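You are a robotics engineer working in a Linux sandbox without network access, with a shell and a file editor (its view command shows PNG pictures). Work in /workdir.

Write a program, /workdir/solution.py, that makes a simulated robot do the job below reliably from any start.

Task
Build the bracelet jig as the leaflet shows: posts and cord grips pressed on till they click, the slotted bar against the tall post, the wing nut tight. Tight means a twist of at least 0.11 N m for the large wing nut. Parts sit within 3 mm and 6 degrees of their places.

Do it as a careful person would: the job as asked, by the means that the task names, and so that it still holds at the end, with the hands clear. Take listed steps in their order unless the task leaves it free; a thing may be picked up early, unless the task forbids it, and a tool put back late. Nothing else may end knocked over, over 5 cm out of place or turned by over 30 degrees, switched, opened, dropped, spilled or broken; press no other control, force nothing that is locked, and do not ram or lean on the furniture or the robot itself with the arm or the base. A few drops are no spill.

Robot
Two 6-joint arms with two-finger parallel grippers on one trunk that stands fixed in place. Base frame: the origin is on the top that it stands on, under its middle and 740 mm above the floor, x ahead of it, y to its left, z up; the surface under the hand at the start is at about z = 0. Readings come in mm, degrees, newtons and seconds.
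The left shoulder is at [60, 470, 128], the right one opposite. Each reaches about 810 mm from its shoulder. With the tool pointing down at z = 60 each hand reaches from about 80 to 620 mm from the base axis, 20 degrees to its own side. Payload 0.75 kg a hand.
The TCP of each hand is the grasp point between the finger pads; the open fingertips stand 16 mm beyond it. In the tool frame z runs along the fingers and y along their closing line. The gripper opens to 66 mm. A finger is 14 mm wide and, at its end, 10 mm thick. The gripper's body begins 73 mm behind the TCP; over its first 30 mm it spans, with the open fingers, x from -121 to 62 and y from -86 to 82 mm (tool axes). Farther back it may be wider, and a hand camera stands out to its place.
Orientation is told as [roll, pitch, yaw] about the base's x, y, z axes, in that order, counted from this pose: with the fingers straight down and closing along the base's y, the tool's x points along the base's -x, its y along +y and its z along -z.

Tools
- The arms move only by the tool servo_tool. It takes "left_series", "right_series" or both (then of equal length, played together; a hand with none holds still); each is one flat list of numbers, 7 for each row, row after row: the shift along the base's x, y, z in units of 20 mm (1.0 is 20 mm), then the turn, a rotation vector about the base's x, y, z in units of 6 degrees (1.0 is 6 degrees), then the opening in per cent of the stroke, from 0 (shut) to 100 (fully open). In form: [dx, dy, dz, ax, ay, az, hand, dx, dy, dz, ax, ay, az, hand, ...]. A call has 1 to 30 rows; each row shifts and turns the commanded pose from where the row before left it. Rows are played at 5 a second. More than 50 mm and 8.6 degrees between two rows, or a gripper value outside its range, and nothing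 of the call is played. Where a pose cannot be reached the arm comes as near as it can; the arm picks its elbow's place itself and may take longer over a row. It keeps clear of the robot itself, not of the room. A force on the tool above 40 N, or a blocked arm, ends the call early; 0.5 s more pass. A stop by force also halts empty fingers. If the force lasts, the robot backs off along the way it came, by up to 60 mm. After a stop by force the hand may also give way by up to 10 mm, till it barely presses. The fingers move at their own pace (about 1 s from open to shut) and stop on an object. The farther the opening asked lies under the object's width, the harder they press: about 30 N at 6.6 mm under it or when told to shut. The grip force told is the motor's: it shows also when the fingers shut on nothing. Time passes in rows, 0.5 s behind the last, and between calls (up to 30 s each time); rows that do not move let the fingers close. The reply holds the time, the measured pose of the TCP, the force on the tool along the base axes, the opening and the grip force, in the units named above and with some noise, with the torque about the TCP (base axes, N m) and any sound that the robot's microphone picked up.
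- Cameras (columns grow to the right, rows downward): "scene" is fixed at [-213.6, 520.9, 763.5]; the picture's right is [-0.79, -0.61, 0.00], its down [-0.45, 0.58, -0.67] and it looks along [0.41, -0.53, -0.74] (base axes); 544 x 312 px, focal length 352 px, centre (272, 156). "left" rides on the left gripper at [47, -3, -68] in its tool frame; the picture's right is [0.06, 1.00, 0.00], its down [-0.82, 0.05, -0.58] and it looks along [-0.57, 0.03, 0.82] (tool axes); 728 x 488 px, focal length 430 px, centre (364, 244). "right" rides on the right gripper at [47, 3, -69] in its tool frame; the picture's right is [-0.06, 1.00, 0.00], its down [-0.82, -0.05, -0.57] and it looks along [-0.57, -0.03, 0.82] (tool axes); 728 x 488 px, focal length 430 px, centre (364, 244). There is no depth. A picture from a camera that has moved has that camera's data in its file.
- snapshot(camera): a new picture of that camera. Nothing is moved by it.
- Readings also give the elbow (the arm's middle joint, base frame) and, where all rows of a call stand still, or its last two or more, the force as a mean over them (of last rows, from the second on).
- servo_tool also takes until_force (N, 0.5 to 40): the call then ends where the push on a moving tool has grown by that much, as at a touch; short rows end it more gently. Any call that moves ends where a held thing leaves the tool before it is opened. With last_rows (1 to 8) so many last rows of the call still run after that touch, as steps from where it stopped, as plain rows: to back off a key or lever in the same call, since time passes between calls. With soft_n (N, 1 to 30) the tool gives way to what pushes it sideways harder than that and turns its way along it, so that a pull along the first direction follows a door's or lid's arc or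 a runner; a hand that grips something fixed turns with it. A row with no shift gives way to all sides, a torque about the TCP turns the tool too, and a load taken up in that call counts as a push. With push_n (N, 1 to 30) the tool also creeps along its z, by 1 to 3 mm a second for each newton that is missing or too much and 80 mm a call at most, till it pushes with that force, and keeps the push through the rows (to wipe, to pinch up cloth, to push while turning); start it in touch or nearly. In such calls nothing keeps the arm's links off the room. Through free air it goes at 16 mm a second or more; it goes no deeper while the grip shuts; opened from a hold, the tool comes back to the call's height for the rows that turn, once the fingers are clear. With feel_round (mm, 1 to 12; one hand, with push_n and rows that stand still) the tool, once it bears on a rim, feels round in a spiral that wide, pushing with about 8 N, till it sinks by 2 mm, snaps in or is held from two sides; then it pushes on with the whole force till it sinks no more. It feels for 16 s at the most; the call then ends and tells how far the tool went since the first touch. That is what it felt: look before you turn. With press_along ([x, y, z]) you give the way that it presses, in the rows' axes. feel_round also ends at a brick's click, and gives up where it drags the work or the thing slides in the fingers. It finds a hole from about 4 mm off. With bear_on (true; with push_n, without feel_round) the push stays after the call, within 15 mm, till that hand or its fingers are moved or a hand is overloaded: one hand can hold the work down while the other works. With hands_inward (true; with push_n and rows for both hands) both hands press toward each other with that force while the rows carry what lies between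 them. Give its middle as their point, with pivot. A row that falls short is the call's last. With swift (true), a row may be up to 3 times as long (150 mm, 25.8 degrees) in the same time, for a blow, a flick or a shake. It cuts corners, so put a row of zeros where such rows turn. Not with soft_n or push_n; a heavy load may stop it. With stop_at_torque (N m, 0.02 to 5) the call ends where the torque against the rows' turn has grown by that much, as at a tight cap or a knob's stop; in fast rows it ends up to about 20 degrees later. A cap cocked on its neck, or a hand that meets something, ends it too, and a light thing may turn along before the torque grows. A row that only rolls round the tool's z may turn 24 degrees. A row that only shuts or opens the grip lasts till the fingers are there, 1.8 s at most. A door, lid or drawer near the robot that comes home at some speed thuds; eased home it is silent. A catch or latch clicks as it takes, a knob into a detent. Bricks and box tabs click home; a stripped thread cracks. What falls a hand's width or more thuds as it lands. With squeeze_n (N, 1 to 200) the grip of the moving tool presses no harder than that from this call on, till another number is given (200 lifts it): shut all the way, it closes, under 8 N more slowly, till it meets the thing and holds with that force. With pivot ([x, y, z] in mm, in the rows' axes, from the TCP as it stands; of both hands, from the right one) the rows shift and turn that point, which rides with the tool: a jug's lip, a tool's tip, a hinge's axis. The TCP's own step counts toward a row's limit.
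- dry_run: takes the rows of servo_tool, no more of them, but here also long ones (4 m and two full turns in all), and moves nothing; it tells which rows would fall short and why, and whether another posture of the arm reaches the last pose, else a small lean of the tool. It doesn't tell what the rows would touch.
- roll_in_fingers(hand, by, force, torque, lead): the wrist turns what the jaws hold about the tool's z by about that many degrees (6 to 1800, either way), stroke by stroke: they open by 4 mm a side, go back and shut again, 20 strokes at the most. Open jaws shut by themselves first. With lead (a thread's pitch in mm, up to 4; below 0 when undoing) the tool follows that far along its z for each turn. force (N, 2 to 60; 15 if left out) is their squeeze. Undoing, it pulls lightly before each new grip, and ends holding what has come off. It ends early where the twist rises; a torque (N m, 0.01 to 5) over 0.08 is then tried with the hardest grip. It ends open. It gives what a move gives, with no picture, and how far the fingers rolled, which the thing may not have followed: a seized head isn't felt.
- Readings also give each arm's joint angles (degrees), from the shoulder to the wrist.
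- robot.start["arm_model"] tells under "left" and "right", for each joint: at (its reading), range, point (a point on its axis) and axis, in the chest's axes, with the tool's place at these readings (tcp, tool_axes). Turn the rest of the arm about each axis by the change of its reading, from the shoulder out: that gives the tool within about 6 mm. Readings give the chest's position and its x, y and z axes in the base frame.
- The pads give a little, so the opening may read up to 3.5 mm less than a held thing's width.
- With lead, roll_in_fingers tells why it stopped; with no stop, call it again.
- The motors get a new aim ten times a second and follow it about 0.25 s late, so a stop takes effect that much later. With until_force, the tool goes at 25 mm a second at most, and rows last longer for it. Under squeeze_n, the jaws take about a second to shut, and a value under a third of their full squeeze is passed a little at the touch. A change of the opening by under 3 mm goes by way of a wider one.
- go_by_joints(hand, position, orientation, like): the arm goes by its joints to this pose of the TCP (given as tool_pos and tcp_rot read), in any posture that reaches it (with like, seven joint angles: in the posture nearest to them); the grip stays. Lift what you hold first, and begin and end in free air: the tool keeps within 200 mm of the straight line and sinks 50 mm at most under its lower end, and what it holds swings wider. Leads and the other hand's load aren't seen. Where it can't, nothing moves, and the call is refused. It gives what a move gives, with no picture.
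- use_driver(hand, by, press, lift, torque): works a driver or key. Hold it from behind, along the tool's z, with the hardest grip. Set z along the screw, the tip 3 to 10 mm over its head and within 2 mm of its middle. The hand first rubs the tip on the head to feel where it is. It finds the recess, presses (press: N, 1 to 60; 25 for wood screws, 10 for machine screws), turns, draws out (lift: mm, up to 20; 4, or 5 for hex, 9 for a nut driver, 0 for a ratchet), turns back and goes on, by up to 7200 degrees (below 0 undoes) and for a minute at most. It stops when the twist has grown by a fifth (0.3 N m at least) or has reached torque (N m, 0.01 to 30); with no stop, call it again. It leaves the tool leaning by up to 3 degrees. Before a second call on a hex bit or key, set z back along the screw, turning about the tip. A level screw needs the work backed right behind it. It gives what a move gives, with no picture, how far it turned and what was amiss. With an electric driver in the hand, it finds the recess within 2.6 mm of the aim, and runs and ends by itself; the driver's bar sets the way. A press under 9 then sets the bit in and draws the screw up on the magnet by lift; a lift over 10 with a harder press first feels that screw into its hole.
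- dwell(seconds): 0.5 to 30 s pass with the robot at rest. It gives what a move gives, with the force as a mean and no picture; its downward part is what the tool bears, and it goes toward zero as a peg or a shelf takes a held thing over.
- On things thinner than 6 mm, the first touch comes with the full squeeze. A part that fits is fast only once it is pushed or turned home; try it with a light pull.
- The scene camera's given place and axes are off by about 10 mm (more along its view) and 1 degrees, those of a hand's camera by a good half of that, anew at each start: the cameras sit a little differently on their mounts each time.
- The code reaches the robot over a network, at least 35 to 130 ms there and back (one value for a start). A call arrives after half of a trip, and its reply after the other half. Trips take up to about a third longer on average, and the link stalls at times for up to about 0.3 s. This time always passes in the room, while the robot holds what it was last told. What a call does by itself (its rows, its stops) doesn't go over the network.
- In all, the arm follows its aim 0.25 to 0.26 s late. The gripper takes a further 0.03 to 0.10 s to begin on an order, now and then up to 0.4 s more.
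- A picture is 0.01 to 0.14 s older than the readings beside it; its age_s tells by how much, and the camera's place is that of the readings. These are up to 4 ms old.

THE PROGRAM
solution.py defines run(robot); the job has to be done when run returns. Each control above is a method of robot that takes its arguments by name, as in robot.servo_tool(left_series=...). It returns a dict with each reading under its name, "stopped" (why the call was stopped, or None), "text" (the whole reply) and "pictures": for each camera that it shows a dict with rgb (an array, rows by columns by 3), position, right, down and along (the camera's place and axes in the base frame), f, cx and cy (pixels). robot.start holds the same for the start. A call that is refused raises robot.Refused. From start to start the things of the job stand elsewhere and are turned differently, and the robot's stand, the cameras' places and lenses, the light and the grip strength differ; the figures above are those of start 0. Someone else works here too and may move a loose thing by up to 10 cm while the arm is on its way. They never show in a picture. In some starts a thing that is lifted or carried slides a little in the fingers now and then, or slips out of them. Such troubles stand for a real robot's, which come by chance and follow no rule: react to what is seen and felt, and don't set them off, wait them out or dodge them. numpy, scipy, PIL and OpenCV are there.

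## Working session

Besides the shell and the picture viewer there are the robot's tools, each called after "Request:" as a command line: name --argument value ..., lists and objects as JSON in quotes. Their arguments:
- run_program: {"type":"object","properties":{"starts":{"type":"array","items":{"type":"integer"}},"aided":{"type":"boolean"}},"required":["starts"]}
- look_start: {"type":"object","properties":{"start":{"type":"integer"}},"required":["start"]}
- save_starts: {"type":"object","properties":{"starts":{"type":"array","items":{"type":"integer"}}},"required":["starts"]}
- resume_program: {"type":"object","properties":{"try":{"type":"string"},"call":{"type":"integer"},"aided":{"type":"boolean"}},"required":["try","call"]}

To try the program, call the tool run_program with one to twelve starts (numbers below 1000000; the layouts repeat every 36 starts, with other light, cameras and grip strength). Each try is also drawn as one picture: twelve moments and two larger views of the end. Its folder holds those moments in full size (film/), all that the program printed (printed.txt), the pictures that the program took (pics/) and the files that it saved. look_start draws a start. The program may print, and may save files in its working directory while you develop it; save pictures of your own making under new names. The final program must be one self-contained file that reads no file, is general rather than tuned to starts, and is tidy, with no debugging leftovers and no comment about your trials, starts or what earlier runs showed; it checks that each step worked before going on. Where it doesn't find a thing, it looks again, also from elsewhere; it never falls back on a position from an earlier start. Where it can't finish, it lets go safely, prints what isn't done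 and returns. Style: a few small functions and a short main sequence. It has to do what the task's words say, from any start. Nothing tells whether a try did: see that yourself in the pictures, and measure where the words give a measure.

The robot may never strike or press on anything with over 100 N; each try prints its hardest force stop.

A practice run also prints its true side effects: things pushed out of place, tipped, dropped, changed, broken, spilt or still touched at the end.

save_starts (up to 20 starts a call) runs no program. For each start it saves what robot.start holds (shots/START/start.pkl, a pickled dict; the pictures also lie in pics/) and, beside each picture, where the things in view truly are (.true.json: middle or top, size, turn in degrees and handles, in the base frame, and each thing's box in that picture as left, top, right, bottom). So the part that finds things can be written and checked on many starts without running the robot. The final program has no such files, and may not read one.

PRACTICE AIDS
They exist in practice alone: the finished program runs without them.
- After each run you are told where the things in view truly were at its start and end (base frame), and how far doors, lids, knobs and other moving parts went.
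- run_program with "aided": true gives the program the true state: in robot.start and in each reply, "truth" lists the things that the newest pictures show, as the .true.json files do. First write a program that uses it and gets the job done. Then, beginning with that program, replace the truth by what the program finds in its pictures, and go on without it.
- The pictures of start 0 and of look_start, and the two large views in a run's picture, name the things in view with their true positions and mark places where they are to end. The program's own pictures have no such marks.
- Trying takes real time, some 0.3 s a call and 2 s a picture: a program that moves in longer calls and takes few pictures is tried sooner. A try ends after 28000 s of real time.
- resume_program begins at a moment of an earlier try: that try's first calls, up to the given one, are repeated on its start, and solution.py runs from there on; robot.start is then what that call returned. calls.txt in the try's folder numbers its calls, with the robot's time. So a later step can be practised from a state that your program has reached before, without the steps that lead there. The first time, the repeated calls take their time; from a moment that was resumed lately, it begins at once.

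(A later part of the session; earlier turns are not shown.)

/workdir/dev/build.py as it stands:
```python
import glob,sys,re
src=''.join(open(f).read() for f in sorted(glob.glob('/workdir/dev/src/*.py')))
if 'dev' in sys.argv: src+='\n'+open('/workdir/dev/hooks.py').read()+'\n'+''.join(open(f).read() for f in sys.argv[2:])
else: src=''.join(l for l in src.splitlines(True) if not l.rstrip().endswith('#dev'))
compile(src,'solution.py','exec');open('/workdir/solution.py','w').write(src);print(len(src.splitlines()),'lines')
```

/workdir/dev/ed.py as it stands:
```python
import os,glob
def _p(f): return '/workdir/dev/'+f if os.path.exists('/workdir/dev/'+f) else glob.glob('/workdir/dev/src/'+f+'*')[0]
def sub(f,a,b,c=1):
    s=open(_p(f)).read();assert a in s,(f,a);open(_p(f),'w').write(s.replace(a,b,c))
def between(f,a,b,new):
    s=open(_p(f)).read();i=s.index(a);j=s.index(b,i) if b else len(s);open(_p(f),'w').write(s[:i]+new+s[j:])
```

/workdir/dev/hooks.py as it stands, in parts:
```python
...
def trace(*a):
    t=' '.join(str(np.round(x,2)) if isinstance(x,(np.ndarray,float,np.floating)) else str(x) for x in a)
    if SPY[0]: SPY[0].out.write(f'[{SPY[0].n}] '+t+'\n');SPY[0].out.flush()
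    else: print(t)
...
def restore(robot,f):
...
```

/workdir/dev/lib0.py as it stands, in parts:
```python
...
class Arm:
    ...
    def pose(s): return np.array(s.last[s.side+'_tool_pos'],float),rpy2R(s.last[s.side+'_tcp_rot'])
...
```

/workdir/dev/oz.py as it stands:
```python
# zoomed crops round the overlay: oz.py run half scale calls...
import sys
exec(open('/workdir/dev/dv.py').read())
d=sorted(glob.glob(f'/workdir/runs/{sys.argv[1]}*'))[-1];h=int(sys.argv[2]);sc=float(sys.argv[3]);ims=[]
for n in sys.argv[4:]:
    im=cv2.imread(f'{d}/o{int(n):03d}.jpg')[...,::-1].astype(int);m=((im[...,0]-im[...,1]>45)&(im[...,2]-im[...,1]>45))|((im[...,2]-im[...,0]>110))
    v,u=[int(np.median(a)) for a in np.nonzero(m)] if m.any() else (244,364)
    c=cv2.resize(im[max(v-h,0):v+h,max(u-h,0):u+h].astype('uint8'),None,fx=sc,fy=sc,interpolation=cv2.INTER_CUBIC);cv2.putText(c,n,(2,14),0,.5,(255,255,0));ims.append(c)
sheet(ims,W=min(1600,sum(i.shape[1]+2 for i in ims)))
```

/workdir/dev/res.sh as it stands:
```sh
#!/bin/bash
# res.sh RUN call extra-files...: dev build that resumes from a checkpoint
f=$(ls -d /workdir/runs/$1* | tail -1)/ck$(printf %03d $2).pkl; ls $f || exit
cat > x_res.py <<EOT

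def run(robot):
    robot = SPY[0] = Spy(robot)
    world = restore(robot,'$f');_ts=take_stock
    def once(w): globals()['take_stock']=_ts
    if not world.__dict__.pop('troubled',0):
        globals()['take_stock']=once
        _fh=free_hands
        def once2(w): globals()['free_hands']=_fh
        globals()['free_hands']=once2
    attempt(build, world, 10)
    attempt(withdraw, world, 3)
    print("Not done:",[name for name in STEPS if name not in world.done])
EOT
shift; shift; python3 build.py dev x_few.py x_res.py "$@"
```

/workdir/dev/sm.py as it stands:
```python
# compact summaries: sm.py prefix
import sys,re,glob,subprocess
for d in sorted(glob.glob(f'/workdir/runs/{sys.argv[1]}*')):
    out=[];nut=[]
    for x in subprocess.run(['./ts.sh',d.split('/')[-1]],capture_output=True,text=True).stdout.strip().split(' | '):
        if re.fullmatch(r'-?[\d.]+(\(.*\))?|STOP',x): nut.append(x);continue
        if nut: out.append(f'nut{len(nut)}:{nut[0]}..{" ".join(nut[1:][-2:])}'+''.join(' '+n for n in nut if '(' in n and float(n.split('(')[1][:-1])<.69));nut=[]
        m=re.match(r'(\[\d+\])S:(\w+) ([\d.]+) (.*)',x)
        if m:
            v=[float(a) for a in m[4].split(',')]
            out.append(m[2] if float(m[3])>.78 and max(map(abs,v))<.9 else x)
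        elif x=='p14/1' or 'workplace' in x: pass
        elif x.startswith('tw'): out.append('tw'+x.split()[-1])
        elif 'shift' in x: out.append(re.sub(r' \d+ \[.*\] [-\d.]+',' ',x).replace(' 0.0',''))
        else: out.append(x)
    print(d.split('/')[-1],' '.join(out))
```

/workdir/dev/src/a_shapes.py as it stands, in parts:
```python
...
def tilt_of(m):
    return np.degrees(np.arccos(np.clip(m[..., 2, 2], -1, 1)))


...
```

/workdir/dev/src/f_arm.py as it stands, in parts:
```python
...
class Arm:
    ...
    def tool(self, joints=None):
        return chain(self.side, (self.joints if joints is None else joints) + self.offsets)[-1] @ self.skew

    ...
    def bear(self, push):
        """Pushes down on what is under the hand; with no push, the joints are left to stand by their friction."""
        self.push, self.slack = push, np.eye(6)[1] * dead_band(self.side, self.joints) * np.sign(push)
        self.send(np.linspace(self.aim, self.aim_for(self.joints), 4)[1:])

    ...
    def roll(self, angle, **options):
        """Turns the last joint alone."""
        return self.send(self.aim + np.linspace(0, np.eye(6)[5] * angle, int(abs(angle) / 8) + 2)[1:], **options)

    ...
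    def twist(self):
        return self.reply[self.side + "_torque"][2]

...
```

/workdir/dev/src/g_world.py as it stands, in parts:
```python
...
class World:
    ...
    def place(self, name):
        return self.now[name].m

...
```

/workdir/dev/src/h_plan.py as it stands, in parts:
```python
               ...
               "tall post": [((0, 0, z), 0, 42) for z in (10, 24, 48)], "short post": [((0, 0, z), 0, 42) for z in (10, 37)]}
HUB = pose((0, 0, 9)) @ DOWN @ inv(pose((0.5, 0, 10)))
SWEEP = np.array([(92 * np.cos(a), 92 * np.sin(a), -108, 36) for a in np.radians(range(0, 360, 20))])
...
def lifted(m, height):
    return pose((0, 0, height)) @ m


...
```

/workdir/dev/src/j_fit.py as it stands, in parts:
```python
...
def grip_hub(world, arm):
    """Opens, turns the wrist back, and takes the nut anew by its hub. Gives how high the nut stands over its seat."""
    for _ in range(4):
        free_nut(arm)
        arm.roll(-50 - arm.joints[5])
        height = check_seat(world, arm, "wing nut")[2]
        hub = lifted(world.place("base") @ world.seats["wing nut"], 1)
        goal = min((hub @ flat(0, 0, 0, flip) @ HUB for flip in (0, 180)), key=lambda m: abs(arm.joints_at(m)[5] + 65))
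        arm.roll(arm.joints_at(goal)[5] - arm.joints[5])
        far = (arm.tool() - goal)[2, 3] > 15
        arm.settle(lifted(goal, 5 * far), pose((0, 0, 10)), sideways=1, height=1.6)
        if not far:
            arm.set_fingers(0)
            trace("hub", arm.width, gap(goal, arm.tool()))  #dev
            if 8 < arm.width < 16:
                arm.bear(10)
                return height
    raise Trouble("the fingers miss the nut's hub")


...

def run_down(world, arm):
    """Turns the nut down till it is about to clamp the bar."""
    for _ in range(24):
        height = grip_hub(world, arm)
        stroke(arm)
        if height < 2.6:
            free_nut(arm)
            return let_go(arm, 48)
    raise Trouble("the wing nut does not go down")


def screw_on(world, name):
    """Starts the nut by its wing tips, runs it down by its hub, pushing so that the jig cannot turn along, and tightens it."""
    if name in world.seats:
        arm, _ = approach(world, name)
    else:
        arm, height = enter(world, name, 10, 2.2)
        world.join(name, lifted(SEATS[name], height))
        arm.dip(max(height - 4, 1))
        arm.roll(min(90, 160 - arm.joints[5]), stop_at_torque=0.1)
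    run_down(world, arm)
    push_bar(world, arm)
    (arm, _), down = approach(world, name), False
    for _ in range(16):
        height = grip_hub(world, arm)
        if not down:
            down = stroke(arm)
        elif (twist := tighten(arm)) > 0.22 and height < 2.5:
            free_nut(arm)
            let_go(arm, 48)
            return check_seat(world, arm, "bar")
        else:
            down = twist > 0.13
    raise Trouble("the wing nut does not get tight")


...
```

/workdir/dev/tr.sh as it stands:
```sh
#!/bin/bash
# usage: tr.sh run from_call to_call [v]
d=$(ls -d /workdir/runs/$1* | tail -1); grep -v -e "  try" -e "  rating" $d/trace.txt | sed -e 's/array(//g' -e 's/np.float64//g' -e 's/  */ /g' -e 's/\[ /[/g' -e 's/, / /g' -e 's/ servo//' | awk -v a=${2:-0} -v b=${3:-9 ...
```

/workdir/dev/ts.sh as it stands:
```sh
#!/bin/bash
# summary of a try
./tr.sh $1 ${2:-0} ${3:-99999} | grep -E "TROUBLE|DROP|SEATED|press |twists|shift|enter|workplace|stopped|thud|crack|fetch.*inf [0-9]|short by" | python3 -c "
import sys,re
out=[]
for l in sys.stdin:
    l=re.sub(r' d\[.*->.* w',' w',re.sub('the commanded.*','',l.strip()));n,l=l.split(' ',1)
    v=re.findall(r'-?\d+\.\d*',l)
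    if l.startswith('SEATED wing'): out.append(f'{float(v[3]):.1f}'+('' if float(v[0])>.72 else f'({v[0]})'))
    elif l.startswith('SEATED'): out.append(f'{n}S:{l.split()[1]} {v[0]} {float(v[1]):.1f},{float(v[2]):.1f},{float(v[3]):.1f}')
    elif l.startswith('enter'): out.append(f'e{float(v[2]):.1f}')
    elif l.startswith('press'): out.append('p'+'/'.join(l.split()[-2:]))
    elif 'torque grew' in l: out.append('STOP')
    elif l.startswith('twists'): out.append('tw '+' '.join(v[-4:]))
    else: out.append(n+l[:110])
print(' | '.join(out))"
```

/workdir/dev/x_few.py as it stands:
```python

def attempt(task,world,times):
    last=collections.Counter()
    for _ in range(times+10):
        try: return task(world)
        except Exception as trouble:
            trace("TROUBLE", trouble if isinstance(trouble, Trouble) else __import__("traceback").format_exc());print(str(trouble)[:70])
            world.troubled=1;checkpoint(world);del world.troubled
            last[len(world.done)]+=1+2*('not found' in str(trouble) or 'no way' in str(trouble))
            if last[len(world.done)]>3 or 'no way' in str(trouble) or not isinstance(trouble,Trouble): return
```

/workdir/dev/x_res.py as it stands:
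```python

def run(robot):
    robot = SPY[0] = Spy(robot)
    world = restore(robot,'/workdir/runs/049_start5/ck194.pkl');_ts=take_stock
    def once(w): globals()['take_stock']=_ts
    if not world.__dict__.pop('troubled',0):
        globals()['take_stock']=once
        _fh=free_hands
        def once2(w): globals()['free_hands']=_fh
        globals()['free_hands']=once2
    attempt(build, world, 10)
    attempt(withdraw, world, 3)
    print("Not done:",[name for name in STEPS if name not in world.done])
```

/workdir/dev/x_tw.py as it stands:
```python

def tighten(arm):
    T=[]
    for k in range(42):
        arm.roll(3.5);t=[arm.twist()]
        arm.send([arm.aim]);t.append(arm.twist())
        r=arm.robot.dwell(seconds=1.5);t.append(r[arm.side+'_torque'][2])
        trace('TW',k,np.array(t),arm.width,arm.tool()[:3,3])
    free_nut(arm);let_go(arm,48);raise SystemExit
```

```bash
cd /workdir/dev; python3 - <<'EOF'
from ed import *
sub('j_','hub = lifted(world.place("base") @ world.seats["wing nut"], 1)','hub = world.place("base") @ world.seats["wing nut"]')
sub('h_',"HUB = pose((0, 0, 9))","HUB = pose((0, 0, 11.2))")
sub('x_tw.py',"raise SystemExit","raise ValueError")
EOF
./res.sh 053_start132 116 x_tw.py
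```

```text
/workdir/runs/053_start132/ck116.pkl
1663 lines
```

Request:
resume_program --try "053_start132" --call 116 --aided true

```text
start 132: the program ran to its end; ended at 1154 s after 357 calls; force stops 0; side effects: none; picture: runs/054_start132/film.png
truly, at the start (base frame, mm): ruled jig base middle [129.0, -51.0, 27.0], turned -93.0 degrees; slotted jig bar middle [265.0, 124.0, 12.0], turned 77.0 degrees; nylon washer middle [227.0, -64.0, 18.0], turned -56.0 degrees; tall jig post middle [115.0, -205.0, 29.0], turned -128.0 degrees; large wing nut middle [260.0, -227.0, 8.0], turned 175.0 degrees; short jig post middle [189.0, 136.0, 23.0], turned -36.0 degrees; cord grip middle [136.0, 279.0, 12.0], turned -11.0 degrees; cord grip middle [295.0, -313.0, 12.0], turned 77.0 degrees; jig leaflet middle [502.0, -92.0, 133.0], turned -91.0 degrees; hardware rest middle [242.0, -87.0, 8.0], turned -56.0 degrees; masking tape roll middle [570.0, 400.0, 12.0], turned -90.0 degrees
truly, at the end (base frame, mm): ruled jig base middle [217.0, -5.0, 27.0], turned 132.0 degrees; slotted jig bar middle [211.0, 1.0, 41.0], turned 132.0 degrees; nylon washer middle [189.0, 26.0, 42.0], turned -29.0 degrees; tall jig post middle [281.0, -76.0, 59.0], turned -48.0 degrees; large wing nut middle [189.0, 26.0, 52.0], turned -115.0 degrees; short jig post middle [189.0, 136.0, 23.0], turned -36.0 degrees; cord grip middle [136.0, 279.0, 12.0], turned -11.0 degrees; cord grip middle [295.0, -313.0, 12.0], turned 77.0 degrees; sealed paste pot middle [550.0, 500.0, 42.0], turned -90.0 degrees; masking tape roll middle [570.0, 400.0, 12.0], turned -90.0 degrees; hardware rest middle [237.0, -89.0, 8.0], turned -58.0 degrees

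Not done: ['wing nut', 'short post', 'red grip', 'green grip']
```

```bash
cd /workdir/dev; python3 sm.py 054 | cut -c1-150; grep -e TW -e heard ../runs/054*/trace.txt | sed -e 's/.*TW//' -e 's/  */ /g' -e 's/0\././g' | awk '{printf "%s; ", $0}' | sed -e 's/\(\.[0-9]\)[0-9]* \([-0-9]*\.[0-9]\)[0-9]* \([0-9]*\.[0-9]\)[0-9]* *\]/\1 \2 \3]/g'
```

```text
054_start132 [116]shift base  e6.1 nut6:4.8..2.9 2.5 bar nut9:3.6..STOP 0.1 [466]TROUBLE Traceback (most recent call last):
 0 [.0 .0 .0] 1.7 [191.2 21.3 65.2];  1 [.0 .0 .0] 1.7 [191.3 21.0 65.1];  2 [.0 .0 .1] 1.7 [191.4 2.7 65.0];  3 [.0 .0 .0] 1.6 [191.5 2.8 65.2];  4 [.0 .0 .0] 1.4 [191.6 2.6 65.1];  5 [.0 .1 .0] 1.3 [191.7 2.5 65.0];  6 [.0 .1 .0] 1.3 [191.7 2.5 65.0];  7 [.1 .0 .1] 1.3 [191.7 2.4 64.9];  8 [.1 .1 .1] 1.4 [191.7 2.5 64.9];  9 [.2 .1 .1] 1.4 [191.6 2.5 64.9];  10 [.2 .2 .1] 1.5 [191.6 2.3 64.8];  11 [.2 .1 .1] 1.5 [191.7 2.2 64.8];  12 [.2 .1 .1] 1.6 [191.7 2.2 64.8];  13 [.3 .1 .1] 1.7 [191.8 2.2 64.8];  14 [.3 .2 .2] 1.7 [191.8 2.1 64.8];  15 [.3 .2 .2] 1.8 [191.8 2.3 64.8];  16 [.3 .2 .2] 1.8 [191.9 2.1 64.8];  17 [.3 .2 .2] 1.8 [191.9 2.2 64.7];  18 [.3 .3 .2] 1.8 [192.1 2.0 64.7];  19 [.3 .2 .2] 11.0 [192.2 2.0 64.6];  20 [.3 .3 .3] 11.0 [192.4 19.8 64.6];  21 [.4 .3 .3] 11.0 [192.4 19.4 64.5];  22 [.3 .2 .2] 11.0 [192.1 2.3 64.5];  23 [.3 .3 .2] 11.0 [192.0 2.1 64.7];  24 [.4 .3 .2] 11.0 [192.0 2.1 64.7];  25 [.3 .3 .3] 11.1 [191.9 2.1 64.6];  26 [.4 .3 .2] 11.1 [191.9 2.2 64.6];  27 [.3 .3 .3] 11.1 [192. 2.3 64.59];  28 [.3 .3 .2] 11.1 [192.0 2.3 64.6];  29 [.3 .3 .3] 11.1 [191.9 2.2 64.6];  30 [.3 .3 .3] 11.1 [191.7 2.1 64.5];  31 [.3 .2 .2] 11.1 [191.7 2.0 64.4];  32 [.3 .3 .2] 11.1 [191.7 19.9 64.4];  33 [.3 .3 .3] 11.1 [191.7 2.0 64.3];  34 [.4 .3 .3] 11.1 [191.6 2.0 64.3];  35 [.3 .3 .3]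 11.4 [191.4 19.9 64.3];  36 [.3 .3 .2] 11.4 [191.3 19.8 64.2];  37 [.3 .3 .3] 11.4 [191.1 19.7 64.2];  38 [.4 .3 .3] 11.4 [191.2 19.7 64.2];  39 [.4 .3 .3] 11.4 [191.1 19.7 64.0];  40 [.4 .3 .3] 11.4 [191.1 19.8 64.0];  41 [.4 .3 .3] 11.4 [191.1 19.7 64.0]; 
```

```bash
cd /workdir/dev; python3 - <<'EOF'
from ed import *
between('j_',"def tighten","def run_down",'''def tighten(arm):
    """Turns on in small steps till the twist is high, or no longer grows much, and gives it as a mean over three."""
    arm.bear(16)
    twists, means = [0, 0], [0]
    while len(means) < 20 and means[-1] < 0.27 and sum(mean > 0.2 for mean in means) < 5:
        arm.roll(3.5)
        twists.append(arm.twist())
        means.append(np.mean(twists[-3:]))
    trace("twists", np.array(twists), max(means))  #dev
    return max(means)


''')
sub('j_','''            if 8 < arm.width < 16:
                arm.bear(10)
                return height''','''            if 8 < arm.width < 16:
                arm.bear(10)
                if (goal - arm.tool())[2, 3] < 3.5:
                    return height''')
sub('j_',"> 0.22 and height","> 0.21 and height")
EOF
W=175 ./tr.sh 053_start137 179 302 | grep -v -e travel -e CHECK -e workplace | sed -e 's/largewingn//'; python3 oz.py 053_start137 130 1 183 185 221 260 262 302
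```

```text
[179] look base ([0.9  0.62]) [0.41 -0.14 0.56 0.22 0.57 -0.03]))
[179] truth ruledjigba:[129,-121,27]y-74t0z[0,54]
[179] SEATED washer 0.88 [0.13 -0.25 0.12 -0.1 -0.04 0.17]
[179] fetch wing nut inf
[179] via 15.94
[179] shift wing nut 96 [210. -30. 0.] -120.0 0.0
[179] option wing nut right 24 33 120.0 139.0
[183] look wing nut ([0.6  0.94]) [1.45 -0.56 -0.99 -0.03 -12.22 1.92]))
[183] truth :[309,-229,5]y86t101z[-6,17]
[186] look wing nut ([0.53 0.95]) [-0.19 -2.51 -4.04 -0.38 1.92 -0.68]))
[186] truth :[309,-229,5]y86t101z[-6,17]
[186] TROUBLE the wing nut is not where it was
[218] found wing nut [304.67 -231.02 6.61 76.18 98.68] 0.84
[218] fetch wing nut inf
[218] via 15.51
[218] shift wing nut 96 [210. -30. 0.] -120.0 0.0
[218] option wing nut right 24 33 120.0 140.22
[221] look wing nut ([0.69 0.96]) [0.04 -0.19 -0.92 3.42 -1.89 0.42]))
[221] truth :[309,-229,5]y86t101z[-6,17]
[221] TROUBLE the wing nut cannot be taken as planned
[254] fetch wing nut inf
[254] via 20.73
[254] shift wing nut 98 [204.21 -63.34 7. ] 120.0 101.0
[254] option wing nut right 26 33 100.0 158.08
[256] look wing nut ([0.72 0.97]) [-0.07 -0.09 -0.55 2.89 -0.48 -1.01]))
[256] truth :[309,-229,5]y86t101z[-6,17]
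[258] look wing nut ([0.66 0.96]) [0.14 -0.43 -0.99 0.64 -0.36 0.43]))
[258] truth :[309,-229,5]y86t101z[-6,17]
[265] grip 0.0 [2.42 0.91 -6.86 0.96 0.08 0.03]
[265] TROUBLE the fingers did not close on the wing nut as they should
[298] fetch wing nut inf
[298] via 25.15
[298] shift wing nut 98 [204.21 -63.34 7. ] 120.0 101.0
[298] option wing nut right 26 33 100.0 155.67
[300] look wing nut ([0.74 0.98]) [-0.7  1.39 -1.42 7.84 1.  1.11]))
[300] truth :[304,-229,5]y88t101z[-6,17]
[302] look wing nut ([0.64 0.97]) [-0.31 -2.39 -1.53 -4.18 -0.47 1.43]))
[302] truth :[304,-229,5]y88t101z[-6,17]
[302] TROUBLE the wing nut cannot be taken as planned[ WARN:0@3.067] global loadsave.cpp:275 findDecoder imread_('/workdir/runs/053_start137/o185.jpg'): can't open/read file: check file path/integrity
Traceback (most recent call last):
  File "/workdir/dev/oz.py", line 6, in <module>
    im=cv2.imread(f'{d}/o{int(n):03d}.jpg')[...,::-1].astype(int);m=((im[...,0]-im[...,1]>45)&(im[...,2]-im[...,1]>45))|((im[...,2]-im[...,0]>110))
       ~~~~~~~~~~~~~~~~~~~~~~~~~~~~~~~~~~~~^^^^^^^^^^
TypeError: 'NoneType' object is not subscriptable
```

View /workdir/dev/m.png

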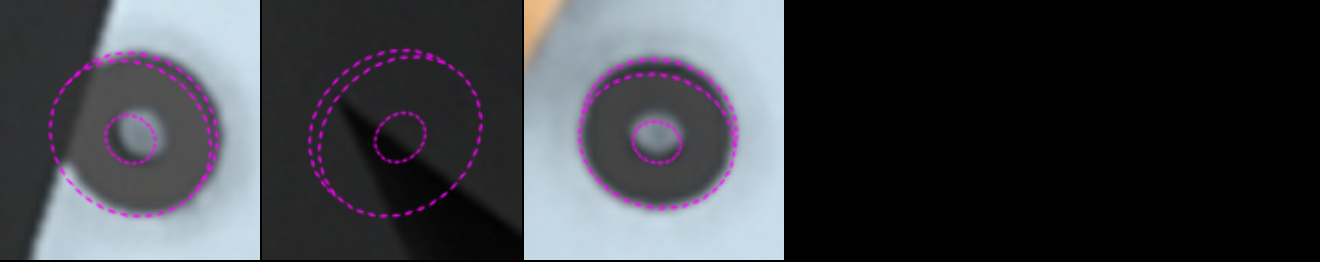

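```bash
cd /workdir/dev; python3 oz.py 053_start137 110 1.4 183 186 221 256 258 300 302; W=175 ./tr.sh 053_start137 258 265 v | grep '^ #' | cut -c1-130
```

```text
 #259 r n6 d[-12.7 -1.7 -18.1] -> [315.3 -227.5 21.8] [10.5 -21.6 170.7] F[7.5 1.2 13.9] Tz0.03 w47.8 
 #260 r n5 d[-3.9 -0.5 -3.9] -> [315.2 -227.5 21.7] [10.3 -21.5 170.8] F[8.0 2.4 19.1] Tz-0.05 w47.8 
 #261 r n5 d[-4.2 -0.9 -3.4] -> [315.0 -227.6 21.7] [10.4 -21.4 170.4] F[8.7 2.7 23.1] Tz-0.02 w48.3 
 #262 r n7 d[12.7 1.8 14.3] -> [314.9 -227.7 22.1] [10.5 -21.4 170.2] F[2.0 2.8 1.5] Tz-0.04 w48.9 
 #263 r n9 d[-1.7 -1.3 -7. ] -> [315.1 -227.6 21.8] [10.3 -21.7 170.4] F[-1.9 -2.1 12.1] Tz-0.06 w48.2 
 #264 r n7 d[1.7 1.3 7.1] -> [315.1 -227.7 22.0] [10.4 -21.8 170.4] F[-0.3 -2.1 1.3] Tz-0.04 w48.8 
 #265 r n5 d[0. 0. -0.] -> [316.1 -227.8 23.4] [10.4 -21.7 170.3] F[0.5 -1.0 4.3] Tz0.0 w0.0 
```

View /workdir/dev/m.png

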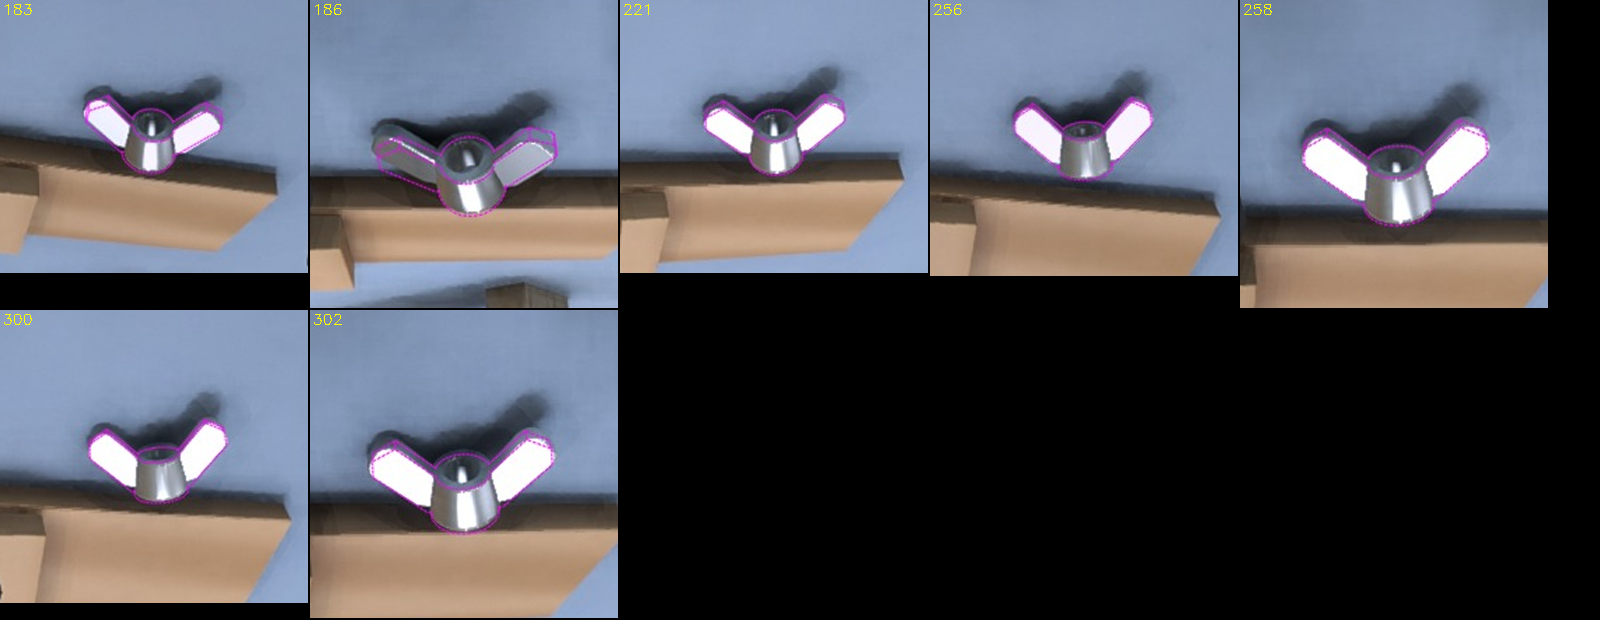

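```bash
cd /workdir/dev; cat > t_tmp.py <<'EOF'
exec(open('/workdir/dev/t_ref.py').read().split("if __name__")[0])
d='/workdir/runs/053_start137';files=sorted(glob.glob(d+'/pics/*.png'))[3:]
for n in 183,186,221,256,258,300,302:
    c=pickle.load(open(d+f'/lk{n}.pkl','rb'));w=restore(None,d+f'/lk{n}.pkl');a=w.arms[1];m=w.place('wing nut')
    print(n,a.offsets,'nut',m[:3,3],'x-axis',m[:3,0],'tilt',round(tilt_of(m)),'stiff',np.diag(w.now['wing nut'].stiff).round(1),'tool y',a.tool()[:3,1],w.place('rest')[:2,3])
EOF
python3 t_tmp.py
```

```text
183 [-0.85  0.08 -0.13  0.43 -0.05 -1.09] nut [ 304.86 -231.34    7.  ] x-axis [ 0.02  1.   -0.  ] tilt 101 stiff [ 0.  24.1  0.9 25.   0.9 24.1] tool y [-0.02 -1.    0.01] [ 276.08 -212.73]
186 [-0.87  0.08 -0.15  0.44 -0.05 -1.12] nut [ 304.   -229.83    6.99] x-axis [ 0.24  0.97 -0.  ] tilt 101 stiff [ 0.  24.1  0.9 25.   0.9 24.1] tool y [-0.24 -0.97  0.  ] [ 276.15 -212.58]
221 [-0.87  0.11 -0.18  0.42 -0.05 -1.11] nut [ 304.67 -231.02    6.61] x-axis [ 0.05  0.99 -0.17] tilt 99 stiff [0.  0.  0.  0.  0.1 0. ] tool y [-0.05 -0.98  0.18] [ 275.99 -213.01]
256 [-0.87  0.12 -0.18  0.44 -0.06 -1.1 ] nut [ 304.82 -230.47    6.26] x-axis [ 0.08  0.98 -0.16] tilt 100 stiff [0. 0. 0. 0. 0. 0.] tool y [-0.08 -0.98  0.16] [ 276.28 -213.09]
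258 [-0.88  0.1  -0.17  0.44 -0.06 -1.1 ] nut [ 304.39 -230.53    6.37] x-axis [ 0.08  0.98 -0.18] tilt 102 stiff [0. 0. 0. 0. 0. 0.] tool y [-0.09 -0.98  0.18] [ 276.41 -212.68]
300 [-0.89  0.13 -0.18  0.45 -0.06 -1.1 ] nut [ 300.33 -230.54    5.81] x-axis [ 0.07  0.98 -0.2 ] tilt 101 stiff [0. 0. 0. 0. 0. 0.] tool y [-0.07 -0.98  0.21] [ 276.16 -212.9 ]
302 [-0.89  0.11 -0.18  0.45 -0.06 -1.1 ] nut [ 299.23 -230.87    7.55] x-axis [ 0.06  0.98 -0.18] tilt 109 stiff [0. 0. 0. 0. 0. 0.] tool y [-0.05 -0.98  0.18] [ 276.28 -212.46]
```

```bash
cd /workdir/dev; wc -l src/*.py; ls; ls /workdir /workdir/runs 2>/dev/null | tail -30
```

```text
  139 src/a_shapes.py
   70 src/b_parts.py
  156 src/c_view.py
   79 src/d_search.py
   70 src/e_reach.py
  132 src/f_arm.py
  221 src/g_world.py
  192 src/h_plan.py
  184 src/i_steps.py
  327 src/j_fit.py
 1570 total
an1.py
an10.py
an11.py
an12.py
an13.py
an2.py
an3.py
an4.py
an5.py
an6.py
an7.py
an8.py
an9.py
build.py
cal_finger.py
cal_parts.py
cov.py
crop.py
dv.py
e1.py
ed.py
exp1.py
exp2.py
exp3.py
exp4.py
hooks.py
kin.py
lay.py
lib0.py
m.png
m2.png
m3.png
mont.py
names.py
o1.txt
o2.txt
obs0.pkl
obs14.pkl
obs4.pkl
old
om.py
ov.py
ov0.png
ov1.png
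ov2.png
oz.py
res.sh
sm.py
src
sv.py
t1.py
t_008_right.png
t_022_right.png
t_027_right.png
t_crop.py
t_find.py
t_l2.py
t_leaf.py
t_log.py
t_nut.py
t_plan.py
t_ref.py
t_show.py
t_sp.py
t_tint.py
t_tmp.py
t_v.py
te.py
tf.sh
tg.py
tr.sh
ts.sh
x_drop.py
x_exp.py
x_few.py
x_gap.py
x_log.py
x_res.py
x_tw.py
043_start3
044_start10
044_start29
044_start3
044_start6
045_start11
045_start29
045_start7
046_start0
047_start0
048_start11
049_start5
050_start5
051_start12
051_start13
051_start8
051_start9
052_start15
052_start16
052_start17
052_start18
052_start19
052_start20
053_start129
053_start130
053_start131
053_start132
053_start133
053_start137
054_start132
```

```bash
cd /workdir/dev/src; cat a_*.py b_*.py c_*.py
```

```text
import collections
import functools
import itertools
import re

import cv2
import numpy as np
from scipy.linalg import block_diag
from scipy.optimize import differential_evolution
from scipy.spatial import ConvexHull
from scipy.spatial.transform import Rotation

TABLE, WOOD, BEECH, RED, GREEN, RED_BAND, GREEN_BAND, DARK, STEEL, FINGER, HOLE = range(11)


def pose(at=(0, 0, 0), turn=(0, 0, 0)):
    """4x4 pose from a place and a rotation vector in degrees."""
    m = np.eye(4)
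    m[:3, :3] = cv2.Rodrigues(np.radians(turn, dtype=float))[0]
    m[:3, 3] = at
    return m


def flat(x, y, z=0, yaw=0):
    return pose((x, y, z), (0, 0, yaw))


def inv(m):
    return np.linalg.inv(m)


def apply(m, points):
    return np.asarray(points, float) @ m[:3, :3].T + m[:3, 3]


def turn_of(m):
    return Rotation.from_matrix(m[:3, :3]).as_rotvec(degrees=True)


def yaw_of(m):
    return np.degrees(np.arctan2(m[1, 0] - m[0, 1], m[0, 0] + m[1, 1]))


def tilt_of(m):
    return np.degrees(np.arccos(np.clip(m[..., 2, 2], -1, 1)))


def spun(m, yaw):
    """The pose turned about the upright through its own origin."""
    return flat(*m[:3, 3], yaw) @ pose(-m[:3, 3]) @ m


def nudge(m, x):
    return m @ pose(x[:3], x[3:])


def gap(a, b):
    """Shift (mm) and turn (degrees) from pose a to pose b, in a's axes."""
    d = inv(a) @ b
    return np.r_[d[:3, 3], turn_of(d)]


def line(start, goal, pace=25, turn=6):
    step = gap(start, goal)
    count = int(max(np.linalg.norm(step[:3]) / pace, np.linalg.norm(step[3:]) / turn)) + 1
    return [nudge(start, step * (k + 1) / count) for k in range(count)]


def carried(m):
    """Maps a small nudge in the frame m to the same motion told in m's parent frame."""
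    r = m[:3, :3]
    return np.block([[r, np.radians(np.cross(m[:3, 3], r.T).T)], [0 * r, r]])


def spread(*sigmas):
    return np.diag(np.square(np.array(sigmas, float)))


def unit(v):
    return v / (np.linalg.norm(v, axis=-1, keepdims=True) + 1e-12)


def box(xs, ys, zs):
    return np.array(list(itertools.product(xs, ys, zs)), float)


def rod(x, y, *rings):
    """A round solid about an upright axis, from (radius, height) rings."""
    a = np.radians(np.arange(0, 360, 18))
    return np.vstack([np.c_[x + r * np.cos(a), y + r * np.sin(a), z + 0 * a] for r, z in rings])


def planes_of(points):
    return np.unique(ConvexHull(points).equations.round(5), axis=0)


class Shape:
    """A union of convex solids, each (material, corner points), with points sampled along its edges."""

    def __init__(self, *solids, step=2.0, hulls=None):
        self.solids = solids
        corners = np.vstack([points for _, points in solids])
        self.hulls = hulls or [planes_of(box(*np.c_[corners.min(0), corners.max(0)]))]
        self.planes, rows = [], []
        for material, points in solids:
            hull = ConvexHull(points)
            self.planes.append(planes_of(points))
            for i, k in np.argwhere(hull.neighbors > np.arange(len(hull.neighbors))[:, None]):
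                n1, n2 = hull.equations[[i, hull.neighbors[i, k]], :3]
                a, b = points[np.delete(hull.simplices[i], k)]
                if n1 @ n2 < 0.9995:
                    count = max(1, round(np.linalg.norm(b - a) / step))
                    rows += [[*(a + (b - a) * (j + 0.5) / count), *(b - a) / count, *n1, *n2, material]
                             for j in range(count)]
        rows = np.array(rows)
        p, n1, n2 = rows[:, :3], rows[:, 6:9], rows[:, 9:12]
        side1, side2, both = (self.holds(p + 0.05 * n) for n in (n1 - n2, n2 - n1, n1 + n2))
        rows = rows[~(side1 & side2) & (both | ~(side1 | side2))]
        self.point, self.along, self.n1, self.n2 = np.split(rows[:, :12], 4, axis=1)
        self.material = rows[:, 12].astype(int)

    def holds(self, points):
        return np.any([(points @ q[:, :3].T + q[:, 3]).max(1) < 0 for q in self.planes], axis=0)


def cast(bodies, rays):
    """Depth, material and normal of what each ray from the camera meets first; bodies are (shape, pose in camera)."""
    depth, material, normal = np.full(len(rays), np.inf), np.full(len(rays), TABLE), np.zeros((len(rays), 3))
    for shape, m in bodies:
        origin, local = inv(m)[:3, 3], rays @ m[:3, :3]
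        for (kind, _), q in zip(shape.solids, shape.planes):
            slope = local @ q[:, :3].T + 1e-12
            t = -(q[:, :3] @ origin + q[:, 3]) / slope
            entry = np.where(slope < 0, t, -np.inf)
            near = entry.max(1)
            hit = (near < np.where(slope > 0, t, np.inf).min(1)) & (near > 0) & (near < depth)
            depth[hit], material[hit] = near[hit], kind
            normal[hit] = q[entry[hit].argmax(1), :3] @ m[:3, :3].T
    return depth, material, normal


def dowels(x, y, z):
    return [(BEECH, rod(x, side * y, (4.1, z - 1), (4.1, z + 10), (2.6, z + 12))) for side in (-1, 1)]


def pin(x, top):
    return STEEL, rod(x, 0, (2.85, 29), (2.85, top - 1), (2.05, top))


def post(height, band):
    block = np.vstack([box((-9, 9), (-21, 21), (0, height - 2.1)), box((-7.7, 7.7), (-19.7, 19.7), [height])])
    return Shape((WOOD, block), (band, box((-9.15, 9.15), (-21.15, 21.15), (height - 29.1, height - 19.1))))


def cord_grip(colour):
    profile = (0.7, 14.4), (24.5, 14.4), (24.5, 17.5), (14.5, 23.3), (10.5, 24.3), (4, 24.3)
    hump = np.array([(x, y, z) for x in (-12.2, 12.2) for y, z in profile])
    return Shape((colour, box((-12.2, 12.2), (-24.5, 24.5), (0, 14.4))), (colour, hump), (colour, hump * [1, -1, 1]))


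def wing_nut():
    profile = (4, 1.3), (7.3, 1.3), (16.4, 10.5), (16, 14), (11.6, 16.3), (4, 8.8)
    wing = np.array([(x, y, z) for y in (-1.3, 1.3) for x, z in profile])
    return Shape((STEEL, rod(0, 0, (6.8, 0), (5.3, 9.5))), (STEEL, wing), (STEEL, wing * [-1, 1, 1]),
                 (STEEL, rod(0, 0, (3.25, 9), (3.25, 9.55))), step=1.0)


@functools.cache
def fingers(opening):
    finger = np.vstack([box((-1.2, 8.8), (0, 1.4), [16]), box((-28.4, 22), (7.5, 34), [-56])]) + [0, opening / 2, 0]
    return Shape((FINGER, finger), (FINGER, finger * [1, -1, 1]), step=3.0)


SHAPES = {
    "base": Shape((WOOD, box((-104, 104), (-20.9, 20.9), (19.2, 29.8))),
                  *[(WOOD, box((end * 86, end * 104), (-20.9, 20.9), (0, 19.2))) for end in (-1, 1)],
                  *dowels(-95, 12.45, 29.8), pin(4, 40), pin(42, 53.7)),
    "tall post": post(58, RED_BAND),
    "bar": Shape(*[(WOOD, box((-95, 95), (side * 3.45, side * 20.9), (0.5, 10.8))) for side in (-1, 1)],
                 *[(WOOD, box(end, (-3.45, 3.45), (0.5, 10.8))) for end in ((-95, -79.6), (36.7, 95))],
                 *dowels(86, 9, 10.8)),
    "washer": Shape((DARK, rod(0, 0, (11, 0), (11, 3))), (HOLE, rod(0, 0, (3.4, 2), (3.4, 3.05)))),
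    "wing nut": wing_nut(),
    "short post": post(47, GREEN_BAND),
    "red grip": cord_grip(RED),
    "green grip": cord_grip(GREEN),
    "rest": Shape((BEECH, box((-50, 50), (-22, 22), (0, 7)))),
    "leaflet": Shape((WOOD, np.vstack([box((-210, 210), (-96, 96), [0]), box((-210, 210), (38, 44), [265])])), step=10),
    "robot": Shape((DARK, rod(0, 0, (44, 0), (44, 40))), (DARK, rod(0, 0, (34, 40), (34, 110))),
                   (DARK, np.vstack([rod(0, 0, (26, 110)), rod(-150, 0, (30, 570))])),
                   *[(DARK, rod(60, y, (r, 0), (r, top))) for y in (-470, 470) for r, top in ((108, 18), (76, 150))], step=20),
}
for each in ("base", "bar", "rest", "leaflet", "robot"):
    SHAPES[each].hulls = list(SHAPES[each].planes)
SHAPES["rest"].hulls += [planes_of(box((end * 21, end * 33), (-20, 20), (0, 15.7))) for end in (-1, 1)]


def resting(name, turn, height=0):
    """The pose in which a part, turned so, rests at this height with its middle over the origin."""
    m = pose(turn=turn)
    points = apply(m, SHAPES[name].point)
    return pose((0, 0, height - points[:, 2].min()) - points.mean(0) * [1, 1, 0] * any(turn)) @ m


TIPPED = (0, 90, 0), (90, 0, 0), (180, 0, 0)
LIES = {name: [np.eye(4)] + [resting(name, turn) for turn in TIPPED] for name in SHAPES if "post" in name or "grip" in name}
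LIES |= {"base": [np.eye(4), resting("base", (90, 0, 0)), resting("base", (-90, 0, 0))], "rest": [np.eye(4)],
         "bar": [np.eye(4), resting("bar", (90, 0, 0)), resting("bar", (-90, 0, 0))],
         "washer": [flat(0, 0, height) for height in (15.7, 0, 7)], "wing nut": [np.eye(4), resting("wing nut", (101, 0, 0))]}


def ramp(x, lo, hi):
    return np.clip((x - lo) / (hi - lo), 0, 1)


def bluest(picture):
    """The table's colour: it is the bluest thing in sight."""
    pixels = picture["rgb"][::4, ::4].reshape(-1, 3).astype(float)
    pixels = pixels[pixels.min(1) > 60]
    blue = pixels[:, 2] / pixels[:, 0]
    return np.median(pixels[blue >= np.quantile(blue, 0.9) * 0.96], axis=0)


def told_pose(picture):
    m = pose(picture["position"])
    m[:3, :3] = Rotation.from_matrix(np.c_[picture["right"], picture["down"], picture["along"]]).as_matrix()
    return m


class View:
    """One picture of a hand's camera, with how well each pixel's colour fits each material."""

    def __init__(self, arm, joints, picture):
        self.arm, self.joints, self.held, self.fingers = arm, joints, arm.held, fingers(round(arm.width))
        self.rgb, self.table_colour = picture["rgb"].astype(np.float32), arm.table_colour
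        self.f, self.centre = picture["f"], np.array([picture["cx"], picture["cy"]]) - 0.5
        r, g, b = cv2.split(np.log((cv2.GaussianBlur(self.rgb, (0, 0), 0.6) + 6) / (self.table_colour + 6)))
        warm, pink, light = r - b, r - g, (r + g + b) / 3
        grey = ramp(light, -0.3, -0.55) * ramp(warm, 0.03, 0.12) * ramp(warm, 0.42, 0.3)
        dark = np.maximum(grey, ramp(light, -0.65, -1.0) * ramp(warm, 0.55, 0.4)) * ramp(np.abs(pink), 0.45, 0.3)
        red, green = ramp(pink - 0.5 * (g - b), 0.4, 0.65), ramp(g - np.maximum(r, b), 0.15, 0.35)
        glaring = ramp(self.rgb[..., 0], 238, 250) * ramp(self.rgb[..., 2], 253, 246) * ramp(g - b, 0.05, 0.12)
        wood = np.maximum(ramp(warm, 0.18, 0.34), glaring) * (1 - dark) * (1 - red) * (1 - green)
        table = np.clip(1 - wood - dark - red - green, 0, 1)
        bands = ramp(pink, 0.27, 0.45), ramp(pink, 0.13, 0.03) * ramp(g - b, 0.08, 0.16)
        self.paper, self.black = warm > 0.11, (light < -1) & (np.abs(warm) < 0.45) & (np.abs(pink) < 0.3)
        self.fits = np.dstack([table, wood, wood, red, green, *bands, dark, 1 - red - green, dark, 1 - dark]).astype(np.float32)

    def camera(self):
        return self.arm.camera(self.joints)

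    def project(self, p):
        return p[..., :2] / np.maximum(p[..., 2:], 1) * self.f + self.centre

    def rays(self, uv):
        return np.c_[(uv - self.centre) / self.f, np.ones(len(uv))]

    def ground(self, uv, height):
        """Where the pixels' rays meet a level plane."""
        camera = self.camera()
        rays = self.rays(uv) @ camera[:3, :3].T
        return camera[:2, 3] + rays[:, :2] * (camera[2, 3] - height) / np.maximum(-rays[:, 2:], 0.01)

    def inside(self, uv, margin=2):
        return ((uv > margin) & (uv < np.array(self.rgb.shape[1::-1]) - 1 - margin)).all(-1)

    def mask(self, bodies, margin):
        """1 where the bodies (shape, pose in the camera's frame) cover the picture."""
        image = np.zeros(self.rgb.shape[:2], np.float32)
        for shape, m in bodies:
            for _, corners in shape.solids:
                corners = apply(m, corners)
                if corners[:, 2].min() > 1:
                    cv2.fillConvexPoly(image, cv2.convexHull(self.project(corners).round().astype(np.int32)), 1)
        return cv2.dilate(image, np.ones((2 * margin + 1, 2 * margin + 1)))

    def inland(self):
        """How many pixels away the table's colour is."""
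        return cv2.distanceTransform((self.fits[..., TABLE] < 0.5).astype(np.uint8), cv2.DIST_L2, 3)

    def colour_of(self, shape):
        """How much each pixel looks like the shape; bare steel is told by its small lights and shades."""
        materials = set(shape.material)
        if materials != {STEEL}:
            return np.minimum(self.fits[..., list(materials - {STEEL, BEECH, HOLE} or materials)].sum(2), 1)
        grey = cv2.GaussianBlur(np.log(self.rgb.mean(2) + 30), (0, 0), 0.8)
        speckle = ramp(np.sqrt(np.abs(cv2.cornerMinEigenVal(grey, 7))), 0.012, 0.04)
        return speckle.astype(np.float32) * self.fits[..., STEEL] * (self.inland() < 12)


def sample(image, uv):
    uv = uv.astype(np.float32)
    return cv2.remap(image, uv[..., 0], uv[..., 1], cv2.INTER_LINEAR, borderMode=cv2.BORDER_REPLICATE)


def visible_edges(view, shape, m, others):
    """The shape's edge points that the camera sees: index, pixel, pixel step along the edge, material on each side."""
    p = apply(m, shape.point)
    front1, front2 = (((n @ m[:3, :3].T) * p).sum(1) < 0 for n in (shape.n1, shape.n2))
    sharp = (shape.n1 * shape.n2).sum(1) < 0.88
    uv = view.project(p)
    i = np.flatnonzero(((front1 != front2) | (front1 & sharp)) & view.inside(uv) & (p[:, 2] > 20))
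    step = view.project(p[i] + shape.along[i] @ m[:3, :3].T) - uv[i]
    across = unit(step[:, ::-1] * [1, -1])
    seen = cast([(shape, m), *others], view.rays(np.vstack([uv[i], uv[i] - 1.5 * across, uv[i] + 1.5 * across])))
    depth, material, normal = (np.split(a, 3) for a in seen)
    alike = (material[1] == material[2]) & (((normal[1] * normal[2]).sum(1) > 0.9) | (material[1] == FINGER))
    keep = (depth[0] > p[i, 2] - 0.5) & (np.minimum(depth[1], depth[2]) > p[i, 2] * 0.9) & ~alike
    return i[keep], uv[i][keep], step[keep], np.c_[material[1], material[2]][keep]


def edge_strength(view, uv, step, sides, reach):
    """For each edge point, how much the picture looks like that edge at each pixel offset across it."""
    across = unit(step[:, ::-1] * [1, -1])
    line = uv[:, None] + np.arange(-reach - 2, reach + 3)[:, None] * across[:, None]
    colour = sum(sample(view.rgb, line + k * step[:, None]) for k in (-0.4, -0.2, 0, 0.2, 0.4)) / 5
    slope = np.linalg.norm(colour[:, 3:-1] - colour[:, 1:-3], axis=2)
    slope /= np.sqrt(colour[:, 2:-2].mean(2) + 20) * 0.12 * np.sqrt(view.table_colour.mean() / 170)
    u, v = np.clip(line.round().astype(int), 0, np.array(view.rgb.shape[1::-1]) - 1).transpose(2, 0, 1)
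    near, far = (view.fits[v, u, sides[:, k, None]] for k in (0, 1))
    tinted = (sides != STEEL).all(1)[:, None]
    near, far = (np.where((sides[:, k, None] == TABLE) & tinted, 1 - other, own)
                 for k, own, other in ((0, near, far), (1, far, near)))
    return slope / (slope + 30) * (0.1 + near[:, :-4] * far[:, 4:]) * view.inside(line[:, 2:-2], 0), across


def peaks(strength):
    """Offsets (to a fraction of a pixel) and heights of the local maxima in each row."""
    a, b, c = strength[:, :-2], strength[:, 1:-1], strength[:, 2:]
    top = (b > a) & (b >= c)
    offset = np.arange(b.shape[1]) - b.shape[1] // 2 + top * 0.5 * (a - c) / np.minimum(a - 2 * b + c, -1e-9)
    return offset, b * top


def pixel_rates(view, m, points, across):
    """How far each point moves across its edge in the picture for each of the six ways to nudge the pose."""
    p = apply(m, points)
    way = view.f / p[:, 2:] * np.c_[across, -(across * p[:, :2]).sum(1) / p[:, 2]] @ m[:3, :3]
    return np.c_[way, np.radians(np.cross(points, way))]


def fit(view, shape, m, prior, doubt, others=(), reaches=(14, 7, 4)):
    """Moves the pose m (in the camera's frame) till the shape's edges lie on the picture's.

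    doubt is the covariance of the prior pose. Gives the pose, the share of edge points that found an edge,
    and the information that the picture holds about the pose.
    """
    stiff = inv(doubt)
    for reach in reaches:
        i, uv, step, sides = visible_edges(view, shape, m, others)
        if len(i) < 8:
            return m, 0.0, 0 * stiff
        strength, across = edge_strength(view, uv, step, sides, reach)
        offset, height = peaks(strength)
        length = np.minimum(np.linalg.norm(step, axis=1), 8) / 25
        for width in np.geomspace(reach / 2, max(reach / 6, 0.7), 5):
            miss = offset - ((view.project(apply(m, shape.point[i])) - uv) * across).sum(1)[:, None]
            odds = height ** 2 * np.exp(-0.5 * (miss / width) ** 2)
            found = odds.sum(1) / (odds.sum(1) + 0.01)
            pull = (odds * miss).sum(1) / (odds.sum(1) + 1e-9)
            rates = pixel_rates(view, m, shape.point[i], across)
            weighted = rates.T * (length * found / min(width, 1.5) ** 2)
            sure = weighted @ rates
            m = nudge(m, np.linalg.solve(sure + stiff, weighted @ pull - stiff @ gap(prior, m)))
    return m, float(np.average(found, weights=length)), sure
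```

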